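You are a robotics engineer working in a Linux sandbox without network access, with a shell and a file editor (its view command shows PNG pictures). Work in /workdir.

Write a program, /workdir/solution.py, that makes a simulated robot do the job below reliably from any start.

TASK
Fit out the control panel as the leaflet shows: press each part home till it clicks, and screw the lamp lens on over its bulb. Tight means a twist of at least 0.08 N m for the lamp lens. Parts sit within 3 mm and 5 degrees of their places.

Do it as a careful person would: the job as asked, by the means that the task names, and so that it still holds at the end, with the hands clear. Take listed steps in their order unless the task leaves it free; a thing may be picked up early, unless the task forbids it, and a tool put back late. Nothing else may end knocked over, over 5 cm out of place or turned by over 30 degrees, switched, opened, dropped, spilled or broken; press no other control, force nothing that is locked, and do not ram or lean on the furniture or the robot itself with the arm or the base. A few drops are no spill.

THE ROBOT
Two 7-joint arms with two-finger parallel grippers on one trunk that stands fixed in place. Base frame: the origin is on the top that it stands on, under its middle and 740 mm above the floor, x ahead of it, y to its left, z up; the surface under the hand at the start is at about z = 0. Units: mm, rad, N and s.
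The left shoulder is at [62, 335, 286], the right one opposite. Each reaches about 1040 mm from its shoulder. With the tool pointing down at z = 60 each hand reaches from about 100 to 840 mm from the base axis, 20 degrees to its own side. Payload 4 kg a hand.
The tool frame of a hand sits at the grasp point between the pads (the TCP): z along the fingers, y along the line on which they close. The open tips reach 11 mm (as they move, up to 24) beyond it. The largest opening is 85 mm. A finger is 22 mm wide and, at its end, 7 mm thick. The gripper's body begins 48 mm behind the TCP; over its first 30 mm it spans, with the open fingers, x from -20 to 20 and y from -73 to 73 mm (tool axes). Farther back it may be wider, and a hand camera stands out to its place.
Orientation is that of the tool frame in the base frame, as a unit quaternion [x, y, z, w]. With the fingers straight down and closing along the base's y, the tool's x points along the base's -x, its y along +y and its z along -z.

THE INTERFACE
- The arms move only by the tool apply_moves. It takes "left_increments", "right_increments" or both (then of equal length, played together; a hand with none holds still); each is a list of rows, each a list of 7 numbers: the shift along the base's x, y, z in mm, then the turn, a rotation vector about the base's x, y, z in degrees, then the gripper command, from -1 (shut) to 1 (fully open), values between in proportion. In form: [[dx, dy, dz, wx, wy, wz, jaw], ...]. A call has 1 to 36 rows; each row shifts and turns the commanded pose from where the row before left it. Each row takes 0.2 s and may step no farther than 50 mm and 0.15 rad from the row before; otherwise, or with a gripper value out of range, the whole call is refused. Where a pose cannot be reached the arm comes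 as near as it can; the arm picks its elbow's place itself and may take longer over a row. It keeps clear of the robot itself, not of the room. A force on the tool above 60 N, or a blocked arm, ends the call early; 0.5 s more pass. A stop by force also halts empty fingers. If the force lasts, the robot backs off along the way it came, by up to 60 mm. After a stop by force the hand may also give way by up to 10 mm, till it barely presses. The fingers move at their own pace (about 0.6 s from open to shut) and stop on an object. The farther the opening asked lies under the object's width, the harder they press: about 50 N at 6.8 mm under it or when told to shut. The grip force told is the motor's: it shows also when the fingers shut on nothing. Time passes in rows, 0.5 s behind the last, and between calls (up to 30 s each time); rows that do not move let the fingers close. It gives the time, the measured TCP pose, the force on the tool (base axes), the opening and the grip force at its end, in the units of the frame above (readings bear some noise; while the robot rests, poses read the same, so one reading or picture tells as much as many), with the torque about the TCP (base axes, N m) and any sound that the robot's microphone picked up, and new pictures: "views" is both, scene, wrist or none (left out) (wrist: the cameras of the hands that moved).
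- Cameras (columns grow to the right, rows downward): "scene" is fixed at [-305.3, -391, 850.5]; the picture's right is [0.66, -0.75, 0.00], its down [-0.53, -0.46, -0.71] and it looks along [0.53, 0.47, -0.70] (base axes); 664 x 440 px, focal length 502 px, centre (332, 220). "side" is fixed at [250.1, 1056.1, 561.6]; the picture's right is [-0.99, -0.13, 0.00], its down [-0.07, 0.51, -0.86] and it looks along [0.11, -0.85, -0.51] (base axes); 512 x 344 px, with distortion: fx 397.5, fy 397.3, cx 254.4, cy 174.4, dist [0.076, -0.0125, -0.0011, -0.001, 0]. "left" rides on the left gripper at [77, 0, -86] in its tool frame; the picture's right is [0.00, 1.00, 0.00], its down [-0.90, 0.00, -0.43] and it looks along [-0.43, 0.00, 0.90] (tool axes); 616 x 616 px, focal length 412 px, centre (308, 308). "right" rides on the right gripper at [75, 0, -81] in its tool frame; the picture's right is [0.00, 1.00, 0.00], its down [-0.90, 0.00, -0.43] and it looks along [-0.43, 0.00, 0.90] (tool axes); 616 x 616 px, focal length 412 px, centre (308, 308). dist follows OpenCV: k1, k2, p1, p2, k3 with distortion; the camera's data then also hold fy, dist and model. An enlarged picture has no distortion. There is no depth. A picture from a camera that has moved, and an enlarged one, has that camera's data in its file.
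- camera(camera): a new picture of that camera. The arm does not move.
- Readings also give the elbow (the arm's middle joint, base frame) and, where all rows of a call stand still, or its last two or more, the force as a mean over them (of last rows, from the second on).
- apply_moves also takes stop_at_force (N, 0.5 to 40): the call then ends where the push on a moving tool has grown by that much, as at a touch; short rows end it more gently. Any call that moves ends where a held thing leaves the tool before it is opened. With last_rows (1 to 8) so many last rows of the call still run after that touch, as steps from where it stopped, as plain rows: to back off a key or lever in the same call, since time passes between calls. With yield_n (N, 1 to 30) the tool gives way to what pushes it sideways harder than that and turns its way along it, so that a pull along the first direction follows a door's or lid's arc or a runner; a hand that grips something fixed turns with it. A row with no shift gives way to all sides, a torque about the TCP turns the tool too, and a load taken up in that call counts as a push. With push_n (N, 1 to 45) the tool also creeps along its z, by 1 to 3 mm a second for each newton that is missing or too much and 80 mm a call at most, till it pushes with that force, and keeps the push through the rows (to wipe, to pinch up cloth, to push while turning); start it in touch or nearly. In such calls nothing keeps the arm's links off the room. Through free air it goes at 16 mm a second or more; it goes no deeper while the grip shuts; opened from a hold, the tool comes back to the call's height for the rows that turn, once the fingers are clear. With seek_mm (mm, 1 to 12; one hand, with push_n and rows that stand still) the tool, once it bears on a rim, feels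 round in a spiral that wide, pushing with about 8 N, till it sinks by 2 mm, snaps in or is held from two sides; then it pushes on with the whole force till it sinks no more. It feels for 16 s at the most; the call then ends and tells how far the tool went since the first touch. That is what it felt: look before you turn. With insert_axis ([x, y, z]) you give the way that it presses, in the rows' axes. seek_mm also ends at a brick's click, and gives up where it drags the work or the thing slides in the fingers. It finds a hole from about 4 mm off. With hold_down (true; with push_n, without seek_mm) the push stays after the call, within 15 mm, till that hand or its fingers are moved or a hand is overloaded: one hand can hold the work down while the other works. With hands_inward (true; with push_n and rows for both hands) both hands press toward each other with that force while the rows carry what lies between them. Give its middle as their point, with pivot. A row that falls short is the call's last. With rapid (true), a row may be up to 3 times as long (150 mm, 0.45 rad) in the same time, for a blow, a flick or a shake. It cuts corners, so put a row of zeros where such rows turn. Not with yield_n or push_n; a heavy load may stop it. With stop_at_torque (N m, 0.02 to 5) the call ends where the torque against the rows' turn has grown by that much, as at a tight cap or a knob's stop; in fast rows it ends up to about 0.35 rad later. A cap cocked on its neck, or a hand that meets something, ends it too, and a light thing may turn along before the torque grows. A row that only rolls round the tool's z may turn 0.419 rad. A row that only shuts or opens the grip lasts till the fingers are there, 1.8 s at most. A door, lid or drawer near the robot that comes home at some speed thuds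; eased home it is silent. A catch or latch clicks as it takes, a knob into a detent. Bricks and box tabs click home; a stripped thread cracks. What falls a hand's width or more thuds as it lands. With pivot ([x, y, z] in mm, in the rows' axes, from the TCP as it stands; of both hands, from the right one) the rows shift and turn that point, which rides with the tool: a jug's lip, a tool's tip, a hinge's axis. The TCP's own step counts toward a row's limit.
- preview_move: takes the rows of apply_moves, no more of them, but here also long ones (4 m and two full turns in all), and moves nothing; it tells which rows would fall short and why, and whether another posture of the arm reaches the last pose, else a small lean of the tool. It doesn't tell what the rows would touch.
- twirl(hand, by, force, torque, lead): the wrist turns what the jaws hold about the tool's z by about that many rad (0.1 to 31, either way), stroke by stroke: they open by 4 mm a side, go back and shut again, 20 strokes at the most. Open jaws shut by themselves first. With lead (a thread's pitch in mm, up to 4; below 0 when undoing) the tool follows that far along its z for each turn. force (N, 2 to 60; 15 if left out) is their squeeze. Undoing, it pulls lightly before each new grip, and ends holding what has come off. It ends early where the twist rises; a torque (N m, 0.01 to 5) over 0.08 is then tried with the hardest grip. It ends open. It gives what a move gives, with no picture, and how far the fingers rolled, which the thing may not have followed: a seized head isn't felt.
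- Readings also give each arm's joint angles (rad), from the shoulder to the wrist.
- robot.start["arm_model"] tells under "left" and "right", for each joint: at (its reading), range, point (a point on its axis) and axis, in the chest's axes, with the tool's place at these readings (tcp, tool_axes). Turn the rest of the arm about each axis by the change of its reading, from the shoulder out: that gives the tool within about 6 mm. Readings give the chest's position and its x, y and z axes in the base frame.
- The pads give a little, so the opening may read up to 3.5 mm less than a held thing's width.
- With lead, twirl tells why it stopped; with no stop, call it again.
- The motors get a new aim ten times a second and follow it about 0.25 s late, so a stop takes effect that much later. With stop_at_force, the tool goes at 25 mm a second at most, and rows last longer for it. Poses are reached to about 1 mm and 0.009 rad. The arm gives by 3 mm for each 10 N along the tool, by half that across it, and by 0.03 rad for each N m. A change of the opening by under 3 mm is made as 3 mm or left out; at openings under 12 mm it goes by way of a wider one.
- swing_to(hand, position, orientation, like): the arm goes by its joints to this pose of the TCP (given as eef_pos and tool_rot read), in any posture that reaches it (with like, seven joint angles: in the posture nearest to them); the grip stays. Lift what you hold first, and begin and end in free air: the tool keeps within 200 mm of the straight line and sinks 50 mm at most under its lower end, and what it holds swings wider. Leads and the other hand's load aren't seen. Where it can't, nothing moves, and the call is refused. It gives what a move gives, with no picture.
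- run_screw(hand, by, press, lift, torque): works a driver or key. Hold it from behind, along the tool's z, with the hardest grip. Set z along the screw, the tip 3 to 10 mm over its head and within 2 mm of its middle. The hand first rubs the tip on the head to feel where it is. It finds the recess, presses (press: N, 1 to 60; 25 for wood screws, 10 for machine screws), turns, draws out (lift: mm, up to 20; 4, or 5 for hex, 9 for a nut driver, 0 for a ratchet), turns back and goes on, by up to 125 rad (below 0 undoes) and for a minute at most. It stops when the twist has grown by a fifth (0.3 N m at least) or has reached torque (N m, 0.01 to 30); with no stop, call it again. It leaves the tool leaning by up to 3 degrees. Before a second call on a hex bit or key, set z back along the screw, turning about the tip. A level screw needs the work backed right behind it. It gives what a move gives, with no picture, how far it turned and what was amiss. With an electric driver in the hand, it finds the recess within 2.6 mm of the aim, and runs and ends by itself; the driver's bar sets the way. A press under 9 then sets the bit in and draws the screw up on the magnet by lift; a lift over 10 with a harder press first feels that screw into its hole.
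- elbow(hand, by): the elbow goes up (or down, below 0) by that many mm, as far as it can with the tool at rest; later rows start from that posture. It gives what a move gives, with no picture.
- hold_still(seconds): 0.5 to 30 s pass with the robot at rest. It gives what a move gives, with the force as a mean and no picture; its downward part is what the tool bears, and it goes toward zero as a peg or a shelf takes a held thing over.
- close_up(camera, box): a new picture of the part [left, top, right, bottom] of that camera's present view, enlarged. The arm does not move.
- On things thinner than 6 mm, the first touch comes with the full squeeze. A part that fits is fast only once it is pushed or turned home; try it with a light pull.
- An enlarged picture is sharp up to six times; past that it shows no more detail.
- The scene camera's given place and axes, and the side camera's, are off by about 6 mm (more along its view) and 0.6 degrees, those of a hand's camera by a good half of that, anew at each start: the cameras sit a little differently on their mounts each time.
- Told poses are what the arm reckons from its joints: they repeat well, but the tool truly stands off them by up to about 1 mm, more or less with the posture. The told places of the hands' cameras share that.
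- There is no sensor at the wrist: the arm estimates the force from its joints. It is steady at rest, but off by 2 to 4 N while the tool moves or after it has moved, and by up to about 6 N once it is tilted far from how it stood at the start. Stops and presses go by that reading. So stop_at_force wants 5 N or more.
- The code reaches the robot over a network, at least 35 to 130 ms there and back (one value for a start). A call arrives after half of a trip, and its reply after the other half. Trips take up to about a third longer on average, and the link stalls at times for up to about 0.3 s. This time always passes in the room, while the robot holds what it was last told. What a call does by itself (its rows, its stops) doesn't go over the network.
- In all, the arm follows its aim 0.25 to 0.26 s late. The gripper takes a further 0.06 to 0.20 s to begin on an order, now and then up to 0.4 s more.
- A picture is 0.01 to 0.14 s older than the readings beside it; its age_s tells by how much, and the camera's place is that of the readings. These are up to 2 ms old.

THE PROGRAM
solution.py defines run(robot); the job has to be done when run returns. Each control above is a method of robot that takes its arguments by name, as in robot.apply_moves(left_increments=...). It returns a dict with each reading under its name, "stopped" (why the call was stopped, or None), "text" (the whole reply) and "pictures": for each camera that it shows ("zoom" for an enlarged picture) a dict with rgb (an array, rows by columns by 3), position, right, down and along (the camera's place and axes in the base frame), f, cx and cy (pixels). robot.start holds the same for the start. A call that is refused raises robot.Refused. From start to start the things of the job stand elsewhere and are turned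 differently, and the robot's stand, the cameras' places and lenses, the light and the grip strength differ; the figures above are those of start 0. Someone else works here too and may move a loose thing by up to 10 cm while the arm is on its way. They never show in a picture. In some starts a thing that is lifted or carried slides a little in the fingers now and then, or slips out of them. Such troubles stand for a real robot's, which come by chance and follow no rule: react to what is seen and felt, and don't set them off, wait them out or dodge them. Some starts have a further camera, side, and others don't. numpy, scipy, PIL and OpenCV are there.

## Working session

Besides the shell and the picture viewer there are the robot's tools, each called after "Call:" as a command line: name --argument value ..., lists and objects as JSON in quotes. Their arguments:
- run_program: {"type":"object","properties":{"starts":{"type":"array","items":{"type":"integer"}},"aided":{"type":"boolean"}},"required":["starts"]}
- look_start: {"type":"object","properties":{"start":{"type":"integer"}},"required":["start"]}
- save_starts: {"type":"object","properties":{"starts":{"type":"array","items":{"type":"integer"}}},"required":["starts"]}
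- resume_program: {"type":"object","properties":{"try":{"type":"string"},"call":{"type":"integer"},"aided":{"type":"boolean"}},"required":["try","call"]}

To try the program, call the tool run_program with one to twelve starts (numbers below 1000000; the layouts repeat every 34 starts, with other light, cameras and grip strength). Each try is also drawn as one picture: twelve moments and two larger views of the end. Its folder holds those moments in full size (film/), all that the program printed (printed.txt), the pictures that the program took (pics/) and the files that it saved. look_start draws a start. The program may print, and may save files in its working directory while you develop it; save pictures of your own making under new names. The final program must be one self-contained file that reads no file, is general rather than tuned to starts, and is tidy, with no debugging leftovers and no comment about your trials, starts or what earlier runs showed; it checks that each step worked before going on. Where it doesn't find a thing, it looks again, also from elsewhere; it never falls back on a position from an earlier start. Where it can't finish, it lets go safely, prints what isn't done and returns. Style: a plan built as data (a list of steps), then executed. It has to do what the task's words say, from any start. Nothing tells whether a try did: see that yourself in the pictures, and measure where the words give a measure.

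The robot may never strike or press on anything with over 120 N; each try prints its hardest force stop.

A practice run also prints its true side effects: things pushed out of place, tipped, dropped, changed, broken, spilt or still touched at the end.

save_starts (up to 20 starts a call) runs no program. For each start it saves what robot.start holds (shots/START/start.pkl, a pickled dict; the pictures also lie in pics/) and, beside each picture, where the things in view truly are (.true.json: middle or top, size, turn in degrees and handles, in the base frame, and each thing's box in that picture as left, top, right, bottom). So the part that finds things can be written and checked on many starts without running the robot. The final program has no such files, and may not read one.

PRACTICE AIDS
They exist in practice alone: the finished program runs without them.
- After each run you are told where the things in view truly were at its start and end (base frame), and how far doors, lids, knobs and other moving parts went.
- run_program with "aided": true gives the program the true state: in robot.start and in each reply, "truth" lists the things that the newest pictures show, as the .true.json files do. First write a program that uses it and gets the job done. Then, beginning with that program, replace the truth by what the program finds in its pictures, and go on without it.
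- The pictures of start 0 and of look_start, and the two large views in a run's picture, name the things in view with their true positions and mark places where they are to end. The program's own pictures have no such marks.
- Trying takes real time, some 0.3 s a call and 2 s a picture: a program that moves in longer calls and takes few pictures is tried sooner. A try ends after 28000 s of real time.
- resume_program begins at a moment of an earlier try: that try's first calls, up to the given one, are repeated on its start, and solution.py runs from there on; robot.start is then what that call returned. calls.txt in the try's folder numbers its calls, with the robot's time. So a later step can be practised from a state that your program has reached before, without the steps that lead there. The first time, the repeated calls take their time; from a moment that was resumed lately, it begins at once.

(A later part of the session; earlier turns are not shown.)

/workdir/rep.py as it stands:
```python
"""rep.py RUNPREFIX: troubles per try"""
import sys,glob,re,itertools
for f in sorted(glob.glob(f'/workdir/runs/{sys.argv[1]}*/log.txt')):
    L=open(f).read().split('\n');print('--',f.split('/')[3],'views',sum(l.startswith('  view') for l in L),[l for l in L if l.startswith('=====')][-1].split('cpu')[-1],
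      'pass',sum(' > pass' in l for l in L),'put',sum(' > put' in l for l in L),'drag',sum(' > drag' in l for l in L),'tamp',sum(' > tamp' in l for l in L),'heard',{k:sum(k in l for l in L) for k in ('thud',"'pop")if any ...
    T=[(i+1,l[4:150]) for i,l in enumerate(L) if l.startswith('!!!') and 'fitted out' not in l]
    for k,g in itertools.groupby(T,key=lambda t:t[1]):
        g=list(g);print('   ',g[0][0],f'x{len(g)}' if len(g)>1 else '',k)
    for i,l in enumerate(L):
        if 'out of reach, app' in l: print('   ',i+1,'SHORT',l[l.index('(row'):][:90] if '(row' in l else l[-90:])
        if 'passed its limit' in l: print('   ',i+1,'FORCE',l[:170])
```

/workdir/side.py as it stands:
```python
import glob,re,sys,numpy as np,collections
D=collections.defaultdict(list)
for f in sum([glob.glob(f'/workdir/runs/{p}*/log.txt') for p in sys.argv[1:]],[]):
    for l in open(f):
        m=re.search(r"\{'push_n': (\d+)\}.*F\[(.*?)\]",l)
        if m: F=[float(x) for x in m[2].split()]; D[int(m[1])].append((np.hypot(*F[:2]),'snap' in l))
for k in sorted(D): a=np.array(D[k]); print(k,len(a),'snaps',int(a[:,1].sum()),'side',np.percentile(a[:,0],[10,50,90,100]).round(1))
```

Call:
run_program --starts '[2016,2023,2025,2026,2027,2029,2030,2039]' --aided true

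```text
start 2016: the program ran to its end; ended at 1167 s after 613 calls; force stops 0; side effects: none; picture: runs/040_start2016/film.png
truly, at the start (base frame, mm): porcelain fuse middle [310.0, 280.0, 12.0], turned -102.0 degrees; porcelain fuse middle [302.0, 536.0, 12.0], turned 170.0 degrees; porcelain fuse middle [390.0, 476.0, 12.0], turned -5.0 degrees; link plug middle [444.0, 248.0, 7.0], turned 155.0 degrees; link plug middle [457.0, 324.0, 7.0], turned 91.0 degrees; blue relay middle [406.0, -233.0, 32.0], turned 7.0 degrees; blue relay middle [461.0, -325.0, 11.0], turned 80.0 degrees; blue relay middle [252.0, -368.0, 11.0], turned -118.0 degrees; brake timer middle [53.0, -148.0, 22.0], turned -10.0 degrees; pilot bulb middle [265.0, -143.0, 7.0], turned 89.0 degrees; lamp lens middle [172.0, 293.0, 15.0], turned 17.0 degrees; green button head middle [118.0, 129.0, 8.0], turned 82.0 degrees; black button head middle [344.0, -122.0, 8.0], turned -78.0 degrees; red button head middle [178.0, -235.0, 12.0], turned 126.0 degrees; leaflet middle [573.0, -38.0, 133.0], turned -91.0 degrees; relay holder middle [379.0, -267.0, 9.0], turned -90.0 degrees
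truly, at the end (base frame, mm): porcelain fuse middle [388.0, 101.0, 35.0], turned -90.0 degrees; porcelain fuse middle [388.0, 153.0, 35.0], turned -90.0 degrees; porcelain fuse middle [388.0, 205.0, 35.0], turned 90.0 degrees; link plug middle [388.0, -38.0, 30.0], turned 90.0 degrees; link plug middle [388.0, 32.0, 30.0], turned 90.0 degrees; blue relay middle [310.0, 149.0, 40.0], turned 90.0 degrees; blue relay middle [310.0, 93.0, 40.0], turned 90.0 degrees; blue relay middle [310.0, 205.0, 40.0], turned 90.0 degrees; brake timer middle [310.0, -4.0, 47.0], turned -90.0 degrees; pilot bulb middle [244.0, 202.0, 42.0], turned -120.0 degrees; lamp lens middle [244.0, 202.0, 46.0], turned 101.0 degrees; green button head middle [244.0, 122.0, 38.0], turned 52.0 degrees; black button head middle [244.0, 42.0, 38.0], turned -47.0 degrees; red button head middle [244.0, -38.0, 42.0], turned -174.0 degrees; fuse holder middle [285.0, 391.0, 9.0], turned -90.0 degrees; relay holder middle [379.0, -267.0, 9.0], turned -90.0 degrees
The panel is fitted out. | troubles 2 calls 610

start 2023: the program ran to its end; ended at 1124 s after 566 calls; force stops 0; side effects: none; picture: runs/040_start2023/film.png
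truly, at the start (base frame, mm): porcelain fuse middle [309.0, 172.0, 12.0], turned 145.0 degrees; porcelain fuse middle [132.0, 59.0, 12.0], turned -167.0 degrees; porcelain fuse middle [419.0, 369.0, 12.0], turned 22.0 degrees; link plug middle [182.0, 434.0, 7.0], turned 2.0 degrees; link plug middle [455.0, 62.0, 7.0], turned -103.0 degrees; blue relay middle [217.0, -282.0, 11.0], turned 33.0 degrees; blue relay middle [158.0, -108.0, 11.0], turned 116.0 degrees; blue relay middle [150.0, -391.0, 11.0], turned -35.0 degrees; brake timer middle [467.0, -453.0, 22.0], turned 100.0 degrees; pilot bulb middle [309.0, -214.0, 7.0], turned -13.0 degrees; lamp lens middle [383.0, 241.0, 15.0], turned -72.0 degrees; green button head middle [82.0, -100.0, 8.0], turned 6.0 degrees; black button head middle [437.0, -336.0, 8.0], turned 96.0 degrees; red button head middle [43.0, -177.0, 12.0], turned 120.0 degrees; leaflet middle [593.0, -95.0, 133.0], turned -93.0 degrees; fuse holder middle [222.0, 294.0, 9.0], turned -88.0 degrees
truly, at the end (base frame, mm): porcelain fuse middle [388.0, 1.0, 35.0], turned -90.0 degrees; porcelain fuse middle [388.0, 105.0, 35.0], turned -90.0 degrees; porcelain fuse middle [388.0, 53.0, 35.0], turned 90.0 degrees; link plug middle [388.0, -138.0, 31.0], turned 90.0 degrees; link plug middle [388.0, -68.0, 31.0], turned 90.0 degrees; blue relay middle [309.0, -7.0, 41.0], turned -90.0 degrees; blue relay middle [310.0, 105.0, 40.0], turned -90.0 degrees; blue relay middle [310.0, 49.0, 40.0], turned -90.0 degrees; brake timer middle [310.0, -104.0, 47.0], turned -90.0 degrees; pilot bulb middle [244.0, 102.0, 42.0], turned 180.0 degrees; lamp lens middle [244.0, 102.0, 46.0], turned -177.0 degrees; green button head middle [244.0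, 22.0, 38.0], turned 66.0 degrees; black button head middle [244.0, -58.0, 38.0], turned -175.0 degrees; red button head middle [244.0, -138.0, 42.0], turned -180.0 degrees; relay holder middle [330.0, -330.0, 9.0], turned -90.0 degrees; fuse holder middle [222.0, 294.0, 9.0], turned -88.0 degrees
The panel is fitted out. | troubles 0 calls 565

start 2025: the program ran to its end; ended at 1200 s after 646 calls; force stops 0; side effects: none; picture: runs/040_start2025/film.png
truly, at the start (base frame, mm): porcelain fuse middle [29.0, 212.0, 12.0], turned -114.0 degrees; porcelain fuse middle [501.0, 340.0, 12.0], turned -58.0 degrees; porcelain fuse middle [159.0, 114.0, 12.0], turned -18.0 degrees; link plug middle [392.0, 208.0, 15.0], turned 147.0 degrees; link plug middle [319.0, 216.0, 7.0], turned -109.0 degrees; blue relay middle [471.0, -219.0, 11.0], turned -126.0 degrees; blue relay middle [370.0, -169.0, 11.0], turned -122.0 degrees; blue relay middle [298.0, -96.0, 19.0], turned -180.0 degrees; brake timer middle [129.0, -18.0, 22.0], turned 80.0 degrees; pilot bulb middle [247.0, -433.0, 7.0], turned -175.0 degrees; lamp lens middle [425.0, 293.0, 15.0], turned -160.0 degrees; green button head middle [283.0, -166.0, 8.0], turned 79.0 degrees; black button head middle [151.0, -225.0, 8.0], turned 46.0 degrees; red button head middle [167.0, -388.0, 12.0], turned 21.0 degrees; leaflet middle [583.0, 63.0, 133.0], turned -92.0 degrees; relay holder middle [330.0, -280.0, 9.0], turned -90.0 degrees
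truly, at the end (base frame, mm): porcelain fuse middle [388.0, 155.0, 35.0], turned 90.0 degrees; porcelain fuse middle [388.0, 51.0, 35.0], turned 90.0 degrees; porcelain fuse middle [388.0, 103.0, 35.0], turned 90.0 degrees; link plug middle [388.0, -88.0, 30.0], turned -90.0 degrees; link plug middle [388.0, -18.0, 30.0], turned -90.0 degrees; blue relay middle [310.0, 99.0, 40.0], turned -90.0 degrees; blue relay middle [310.0, 155.0, 40.0], turned -90.0 degrees; blue relay middle [310.0, 43.0, 40.0], turned 90.0 degrees; brake timer middle [310.0, -54.0, 47.0], turned -90.0 degrees; pilot bulb middle [244.0, 152.0, 42.0], turned 4.0 degrees; lamp lens middle [244.0, 152.0, 46.0], turned 4.0 degrees; green button head middle [244.0, 72.0, 38.0], turned 110.0 degrees; black button head middle [244.0, -8.0, 38.0], turned 76.0 degrees; red button head middle [244.0, -88.0, 42.0], turned -9.0 degrees; fuse holder middle [285.0, 340.0, 9.0], turned -90.0 degrees; relay holder middle [330.0, -280.0, 9.0], turned -90.0 degrees
The panel is fitted out. | troubles 1 calls 639

start 2026: the program ran to its end; ended at 1201 s after 629 calls; force stops 0; side effects: none; picture: runs/040_start2026/film.png
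truly, at the start (base frame, mm): porcelain fuse middle [127.0, 238.0, 12.0], turned 10.0 degrees; porcelain fuse middle [397.0, 248.0, 12.0], turned 6.0 degrees; porcelain fuse middle [559.0, 302.0, 12.0], turned 53.0 degrees; link plug middle [176.0, 64.0, 7.0], turned 12.0 degrees; link plug middle [408.0, 324.0, 7.0], turned 56.0 degrees; blue relay middle [151.0, -51.0, 11.0], turned -99.0 degrees; blue relay middle [209.0, -487.0, 11.0], turned 109.0 degrees; blue relay middle [409.0, -391.0, 11.0], turned 91.0 degrees; brake timer middle [60.0, -170.0, 22.0], turned 106.0 degrees; pilot bulb middle [235.0, -410.0, 7.0], turned 157.0 degrees; lamp lens middle [436.0, 177.0, 15.0], turned -13.0 degrees; green button head middle [183.0, 7.0, 8.0], turned -86.0 degrees; black button head middle [178.0, -150.0, 8.0], turned -114.0 degrees; red button head middle [335.0, -207.0, 12.0], turned 73.0 degrees; leaflet middle [585.0, -36.0, 133.0], turned -87.0 degrees; relay holder middle [330.0, -330.0, 9.0], turned -90.0 degrees
truly, at the end (base frame, mm): porcelain fuse middle [388.0, 105.0, 35.0], turned -90.0 degrees; porcelain fuse middle [388.0, 53.0, 35.0], turned 90.0 degrees; porcelain fuse middle [388.0, 1.0, 35.0], turned 90.0 degrees; link plug middle [388.0, -68.0, 30.0], turned 90.0 degrees; link plug middle [388.0, -138.0, 30.0], turned -90.0 degrees; blue relay middle [310.0, 49.0, 40.0], turned 90.0 degrees; blue relay middle [310.0, 105.0, 40.0], turned 90.0 degrees; blue relay middle [310.0, -7.0, 40.0], turned -90.0 degrees; brake timer middle [310.0, -104.0, 47.0], turned -90.0 degrees; lamp lens middle [244.0, 102.0, 46.0], turned 92.0 degrees; green button head middle [244.0, 22.0, 38.0], turned -78.0 degrees; black button head middle [244.0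, -58.0, 38.0], turned -113.0 degrees; red button head middle [244.0, -138.0, 42.0], turned 73.0 degrees; relay holder middle [330.0, -330.0, 9.0], turned -90.0 degrees; fuse holder middle [285.0, 290.0, 9.0], turned -90.0 degrees
The panel is fitted out. | troubles 0 calls 625

start 2027: the program ran to its end; ended at 1169 s after 588 calls; force stops 0; side effects: none; picture: runs/040_start2027/film.png
truly, at the start (base frame, mm): porcelain fuse middle [601.0, 339.0, 12.0], turned 91.0 degrees; porcelain fuse middle [429.0, 381.0, 12.0], turned -6.0 degrees; porcelain fuse middle [138.0, 148.0, 12.0], turned 32.0 degrees; link plug middle [175.0, 381.0, 7.0], turned 93.0 degrees; link plug middle [190.0, 516.0, 7.0], turned -85.0 degrees; blue relay middle [163.0, -249.0, 11.0], turned 40.0 degrees; blue relay middle [389.0, -118.0, 13.0], turned -123.0 degrees; blue relay middle [451.0, -17.0, 11.0], turned 89.0 degrees; brake timer middle [456.0, -207.0, 22.0], turned 174.0 degrees; pilot bulb middle [398.0, -361.0, 7.0], turned -179.0 degrees; lamp lens middle [128.0, 244.0, 15.0], turned 125.0 degrees; green button head middle [443.0, -288.0, 8.0], turned 23.0 degrees; black button head middle [317.0, -103.0, 8.0], turned 175.0 degrees; red button head middle [142.0, -180.0, 12.0], turned -107.0 degrees; leaflet middle [601.0, 50.0, 133.0], turned -84.0 degrees; relay holder middle [330.0, -230.0, 9.0], turned -90.0 degrees
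truly, at the end (base frame, mm): porcelain fuse middle [388.0, 101.0, 35.0], turned 90.0 degrees; porcelain fuse middle [388.0, 153.0, 35.0], turned 90.0 degrees; porcelain fuse middle [388.0, 205.0, 35.0], turned -90.0 degrees; link plug middle [388.0, -38.0, 31.0], turned 90.0 degrees; link plug middle [388.0, 32.0, 30.0], turned 90.0 degrees; blue relay middle [310.0, 149.0, 40.0], turned -90.0 degrees; blue relay middle [310.0, 205.0, 40.0], turned -90.0 degrees; blue relay middle [310.0, 93.0, 40.0], turned 90.0 degrees; brake timer middle [310.0, -4.0, 47.0], turned -90.0 degrees; pilot bulb middle [244.0, 202.0, 42.0], turned -112.0 degrees; green button head middle [244.0, 122.0, 38.0], turned 116.0 degrees; black button head middle [244.0, 42.0, 38.0], turned -155.0 degrees; red button head middle [244.0, -38.0, 42.0], turned -107.0 degrees; fuse holder middle [267.0, 430.0, 9.0], turned -74.0 degrees
The panel is fitted out. | troubles 0 calls 587

start 2029: the program ran to its end; ended at 1255 s after 644 calls; force stops 0; side effects: none; picture: runs/040_start2029/film.png
truly, at the start (base frame, mm): porcelain fuse middle [314.0, 455.0, 12.0], turned -87.0 degrees; porcelain fuse middle [393.0, 180.0, 12.0], turned 88.0 degrees; porcelain fuse middle [17.0, 201.0, 12.0], turned -96.0 degrees; link plug middle [397.0, 352.0, 7.0], turned 85.0 degrees; link plug middle [225.0, 238.0, 7.0], turned -98.0 degrees; blue relay middle [185.0, -366.0, 11.0], turned 112.0 degrees; blue relay middle [347.0, -438.0, 11.0], turned -86.0 degrees; blue relay middle [394.0, -226.0, 11.0], turned 174.0 degrees; brake timer middle [331.0, -210.0, 22.0], turned -48.0 degrees; pilot bulb middle [438.0, -402.0, 7.0], turned 62.0 degrees; lamp lens middle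 [297.0, 174.0, 15.0], turned 154.0 degrees; green button head middle [451.0, -211.0, 8.0], turned -84.0 degrees; black button head middle [489.0, -269.0, 8.0], turned 49.0 degrees; red button head middle [106.0, -63.0, 12.0], turned 11.0 degrees; relay holder middle [324.0, -336.0, 9.0], turned -86.0 degrees; leaflet middle [596.0, 61.0, 133.0], turned -87.0 degrees
truly, at the end (base frame, mm): porcelain fuse middle [388.0, 105.0, 35.0], turned 90.0 degrees; porcelain fuse middle [388.0, 1.0, 35.0], turned -90.0 degrees; link plug middle [388.0, -138.0, 30.0], turned -90.0 degrees; link plug middle [388.0, -68.0, 30.0], turned 90.0 degrees; blue relay middle [310.0, 49.0, 40.0], turned -90.0 degrees; blue relay middle [310.0, -7.0, 40.0], turned 90.0 degrees; blue relay middle [310.0, 105.0, 40.0], turned 90.0 degrees; brake timer middle [310.0, -104.0, 47.0], turned -90.0 degrees; pilot bulb middle [244.0, 102.0, 42.0], turned 0.0 degrees; lamp lens middle [244.0, 102.0, 46.0], turned 70.0 degrees; green button head middle [244.0, 22.0, 38.0], turned -25.0 degrees; black button head middle [244.0, -58.0, 38.0], turned 109.0 degrees; red button head middle [244.0, -138.0, 42.0], turned -79.0 degrees; relay holder middle [324.0, -338.0, 9.0], turned -86.0 degrees; fuse holder middle [311.0, 303.0, 9.0], turned -88.0 degrees
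The panel is fitted out. | troubles 5 calls 640

start 2030: the program ran to its end; ended at 1305 s after 656 calls; force stops 0; side effects: none; picture: runs/040_start2030/film.png
truly, at the start (base frame, mm): porcelain fuse middle [339.0, 251.0, 12.0], turned -103.0 degrees; porcelain fuse middle [436.0, -29.0, 13.0], turned 35.0 degrees; porcelain fuse middle [142.0, 35.0, 12.0], turned 25.0 degrees; link plug middle [284.0, 272.0, 7.0], turned -114.0 degrees; link plug middle [232.0, -29.0, 11.0], turned -179.0 degrees; blue relay middle [365.0, -363.0, 26.0], turned -56.0 degrees; blue relay middle [130.0, -549.0, 11.0], turned -95.0 degrees; blue relay middle [231.0, -594.0, 11.0], turned 150.0 degrees; brake timer middle [76.0, -435.0, 22.0], turned 112.0 degrees; pilot bulb middle [343.0, -674.0, 7.0], turned 156.0 degrees; lamp lens middle [123.0, -186.0, 15.0], turned -94.0 degrees; green button head middle [295.0, -715.0, 8.0], turned -83.0 degrees; black button head middle [492.0, -447.0, 8.0], turned -115.0 degrees; red button head middle [210.0, -429.0, 12.0], turned 83.0 degrees; leaflet middle [603.0, -183.0, 133.0], turned -92.0 degrees; relay holder middle [330.0, -530.0, 9.0], turned -90.0 degrees
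truly, at the end (base frame, mm): porcelain fuse middle [388.0, -147.0, 35.0], turned -90.0 degrees; porcelain fuse middle [388.0, -95.0, 35.0], turned 90.0 degrees; porcelain fuse middle [388.0, -199.0, 35.0], turned 90.0 degrees; link plug middle [388.0, -268.0, 30.0], turned 90.0 degrees; link plug middle [388.0, -338.0, 31.0], turned -90.0 degrees; blue relay middle [310.0, -207.0, 40.0], turned -90.0 degrees; blue relay middle [310.0, -151.0, 40.0], turned -90.0 degrees; blue relay middle [310.0, -95.0, 40.0], turned -90.0 degrees; brake timer middle [310.0, -304.0, 47.0], turned -90.0 degrees; pilot bulb middle [244.0, -98.0, 42.0], turned -90.0 degrees; lamp lens middle [244.0, -98.0, 46.0], turned 123.0 degrees; green button head middle [244.0, -178.0, 38.0], turned 99.0 degrees; black button head middle [244.0, -258.0, 38.0], turned 4.0 degrees; red button head middle [244.0, -338.0, 42.0], turned 144.0 degrees; relay holder middle [330.0, -530.0, 9.0], turned -90.0 degrees; leaflet middle [579.0, 720.0, 133.0], turned -90.0 degrees
The panel is fitted out. | troubles 0 calls 652

start 2039: the program ran to its end; ended at 1033 s after 548 calls; force stops 0; side effects: none; picture: runs/040_start2039/film.png
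truly, at the start (base frame, mm): porcelain fuse middle [313.0, 539.0, 12.0], turned -9.0 degrees; porcelain fuse middle [449.0, 450.0, 12.0], turned 103.0 degrees; porcelain fuse middle [430.0, 281.0, 13.0], turned 48.0 degrees; link plug middle [185.0, 207.0, 7.0], turned -126.0 degrees; link plug middle [452.0, 348.0, 7.0], turned 163.0 degrees; blue relay middle [302.0, -355.0, 11.0], turned 129.0 degrees; blue relay middle [232.0, -382.0, 11.0], turned -64.0 degrees; blue relay middle [444.0, -167.0, 11.0], turned 180.0 degrees; brake timer middle [474.0, -322.0, 22.0], turned 101.0 degrees; pilot bulb middle [488.0, -236.0, 7.0], turned -55.0 degrees; lamp lens middle [229.0, 280.0, 15.0], turned 8.0 degrees; green button head middle [106.0, -77.0, 8.0], turned -116.0 degrees; black button head middle [139.0, -177.0, 8.0], turned -143.0 degrees; red button head middle [211.0, -200.0, 12.0], turned 170.0 degrees; leaflet middle [597.0, 47.0, 133.0], turned -87.0 degrees; relay holder middle [330.0, -230.0, 9.0], turned -90.0 degrees
truly, at the end (base frame, mm): porcelain fuse middle [388.0, 153.0, 35.0], turned 90.0 degrees; porcelain fuse middle [388.0, 101.0, 35.0], turned 90.0 degrees; porcelain fuse middle [388.0, 205.0, 35.0], turned 90.0 degrees; link plug middle [388.0, 32.0, 30.0], turned -90.0 degrees; link plug middle [388.0, -38.0, 30.0], turned 90.0 degrees; blue relay middle [310.0, 205.0, 40.0], turned -90.0 degrees; blue relay middle [310.0, 93.0, 40.0], turned 90.0 degrees; blue relay middle [310.0, 149.0, 40.0], turned -90.0 degrees; brake timer middle [310.0, -4.0, 47.0], turned -90.0 degrees; pilot bulb middle [244.0, 202.0, 42.0], turned -120.0 degrees; lamp lens middle [244.0, 202.0, 46.0], turned 93.0 degrees; green button head middle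 [244.0, 122.0, 38.0], turned -86.0 degrees; black button head middle [244.0, 42.0, 38.0], turned -114.0 degrees; red button head middle [244.0, -38.0, 42.0], turned 170.0 degrees; fuse holder middle [285.0, 390.0, 9.0], turned -90.0 degrees
The panel is fitted out. | troubles 0 calls 548
```

```bash
cd /workdir && python3 rep.py 040; python3 side.py 040
```

```text
-- 040_start2016 views 78  160 call 608 pass 11 put 2 drag 0 tamp 0 heard {}
    150  press in fuse 1 of 3: the fuse has left the right hand
    425  press in relay 3 of 3: the relay has left the right hand
-- 040_start2023 views 71  143 call 563 pass 11 put 0 drag 0 tamp 0 heard {}
-- 040_start2025 views 73  153 call 637 pass 12 put 4 drag 0 tamp 0 heard {}
    690  press in the red button: the left hand finds no way to [ 181. -368.   95.]
    676 SHORT (row 13: the arm would meet the other arm; short by 20.0 mm and 0.087 rad)')]
    678 SHORT (row 1: the arm would meet the other arm; short by 23.0 mm and 0.105 rad)')]
    681 SHORT (row 1: the arm would meet the other arm; short by 23.0 mm and 0.105 rad)')]
    683 SHORT (row 1: the arm would meet the other arm; short by 23.0 mm and 0.105 rad)')]
    686 SHORT (row 1: the arm would meet the other arm; short by 23.0 mm and 0.105 rad)')]
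    688 SHORT (row 1: the arm would meet the other arm; short by 23.0 mm and 0.105 rad)')]
-- 040_start2026 views 74  153 call 623 pass 12 put 3 drag 0 tamp 0 heard {}
-- 040_start2027 views 70  148 call 585 pass 11 put 3 drag 0 tamp 0 heard {}
-- 040_start2029 views 83  173 call 638 pass 11 put 0 drag 0 tamp 0 heard {}
    96  press in link plug 1 of 2: the link plug won't go into its seat
    206  press in fuse 2 of 3: the left hand met something on its way to the fuse
    317 x2 press in the timer: the timer has left the right hand
    425  press in relay 1 of 3: the relay has shifted in the fingers
-- 040_start2030 views 89  183 call 648 pass 10 put 1 drag 0 tamp 0 heard {}
-- 040_start2039 views 69  143 call 546 pass 11 put 0 drag 0 tamp 0 heard {}
6 105 snaps 0 side [1.  2.2 4.4 8.2]
20 105 snaps 37 side [ 2.2  5.1  7.9 10. ]
32 67 snaps 52 side [ 4.1  6.4  8.9 11.7]
45 15 snaps 15 side [ 5.4  8.5 11.2 12.6]
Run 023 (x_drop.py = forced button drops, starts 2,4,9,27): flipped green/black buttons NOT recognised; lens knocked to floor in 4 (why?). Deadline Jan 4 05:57
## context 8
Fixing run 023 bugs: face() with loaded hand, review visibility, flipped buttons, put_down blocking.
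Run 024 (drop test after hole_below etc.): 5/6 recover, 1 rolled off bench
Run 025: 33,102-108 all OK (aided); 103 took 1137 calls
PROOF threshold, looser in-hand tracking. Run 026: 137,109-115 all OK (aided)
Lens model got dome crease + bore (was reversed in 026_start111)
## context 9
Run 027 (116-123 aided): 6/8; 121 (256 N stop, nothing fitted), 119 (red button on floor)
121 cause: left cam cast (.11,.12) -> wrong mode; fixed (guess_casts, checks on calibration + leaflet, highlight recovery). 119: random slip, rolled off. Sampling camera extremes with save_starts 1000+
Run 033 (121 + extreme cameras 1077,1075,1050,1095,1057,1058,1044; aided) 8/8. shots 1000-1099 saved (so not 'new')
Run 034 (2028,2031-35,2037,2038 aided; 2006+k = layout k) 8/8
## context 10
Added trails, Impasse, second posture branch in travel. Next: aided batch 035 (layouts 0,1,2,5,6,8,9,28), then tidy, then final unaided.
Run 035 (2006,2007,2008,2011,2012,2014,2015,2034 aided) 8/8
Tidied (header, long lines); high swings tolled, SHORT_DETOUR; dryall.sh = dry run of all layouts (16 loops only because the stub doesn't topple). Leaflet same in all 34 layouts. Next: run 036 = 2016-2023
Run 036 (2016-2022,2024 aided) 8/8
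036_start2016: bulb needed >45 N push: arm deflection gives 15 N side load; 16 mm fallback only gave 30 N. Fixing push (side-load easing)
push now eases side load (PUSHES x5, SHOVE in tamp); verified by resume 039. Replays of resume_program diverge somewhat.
```

```bash
cd /workdir; ls runs/040_start2029 | grep -v -E '^(v|o)[0-9]+' | head -20; ls runs/040_start2029/film; cat runs/040_start2029/printed.txt | tail -30; wc -l src/*.py; cat mk.sh
```

```text
calls.txt
ck
film
film.png
log.txt
pics
printed.txt
solution.py
start.pkl
00_0s.png
01_42s.png
02_81s.png
03_120s.png
04_212s.png
05_302s.png
06_374s.png
07_518s.png
08_719s.png
09_893s.png
10_1047s.png
11_1255s.png
The panel is fitted out. | troubles 5 calls 640
   116 src/10_geometry.py
    99 src/20_shapes.py
    84 src/30_arm.py
    56 src/35_colours.py
   209 src/40_models.py
   135 src/45_grips.py
   358 src/50_vision.py
   317 src/55_bench.py
   372 src/60_rig.py
   245 src/65_choices.py
   146 src/70_eyes.py
   380 src/80_work.py
    50 src/90_job.py
  2567 total
#!/bin/bash
# mk.sh [extra files]: build solution.py
cd /workdir; python3 - "$@" <<'P'
import glob,sys
open('solution.py','w').write('\n\n'.join(open(f).read().strip('\n')+'\n' for f in sorted(glob.glob('src/*.py'))+sys.argv[1:]))
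P
python3 -m py_compile solution.py; wc -l solution.py
```

```bash
cd /workdir && cat src/90_job.py
```

```text
# ---- The plan --------------------------------------------------------------------------------------------------------

PATIENCE, ROUNDS = 12, 2
Step = collections.namedtuple("Step", "name action arguments needs")
PRESSING = ("press in", Work.press_home, ())
FASTENINGS = {"lens": ("screw on", Work.screw_home, ("press in the bulb",))}


def plan():
    """The job as a list of steps, in the leaflet's order; each names the steps that it can't do without."""
    steps = [Step("survey the bench", Work.survey, (), ())]
    for kind, seats in SEATS.items():
        for number in range(len(seats)):
            name = f"{kind} {number + 1} of {len(seats)}" if len(seats) > 1 else f"the {kind}"
            verb, fasten, needs = FASTENINGS.get(kind, PRESSING)
            steps.append(Step(f"{verb} {name}", Work.fit_part, (kind, number, fasten), (steps[0].name, *needs)))
    return steps + [Step("take the hands clear", Work.retire, (), ())]


def carry_out(work, step):
    """Try a step till it works; gives None then, and otherwise the last reason why it didn't."""
    reason, patience = None, PATIENCE
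    work.rig.barred.clear()
    while patience > 0:
        try:
            if reason:
                work.recover()
            step.action(work, *step.arguments)
            return None
        except Trouble as trouble:
            reason, patience = str(trouble), patience - trouble.cost
            print(f"{step.name}: {reason}")
    with contextlib.suppress(Trouble):
        work.recover()
    return reason


def run(robot):
    """Work through the plan; if anything stays undone, go through it again. Steps that are done do nothing."""
    work, undone = Work(robot), {}
    for _ in range(ROUNDS):
        undone = {}
        for step in plan():
            lacking = [name for name in step.needs if name in undone]
            if reason := f"it needs the step '{lacking[0]}'" if lacking else carry_out(work, step):
                undone[step.name] = reason
        if not undone:
            print("The panel is fitted out.")
            return
    print("Not done: " + "; ".join(f"{name} ({reason})" for name, reason in undone.items()))
```

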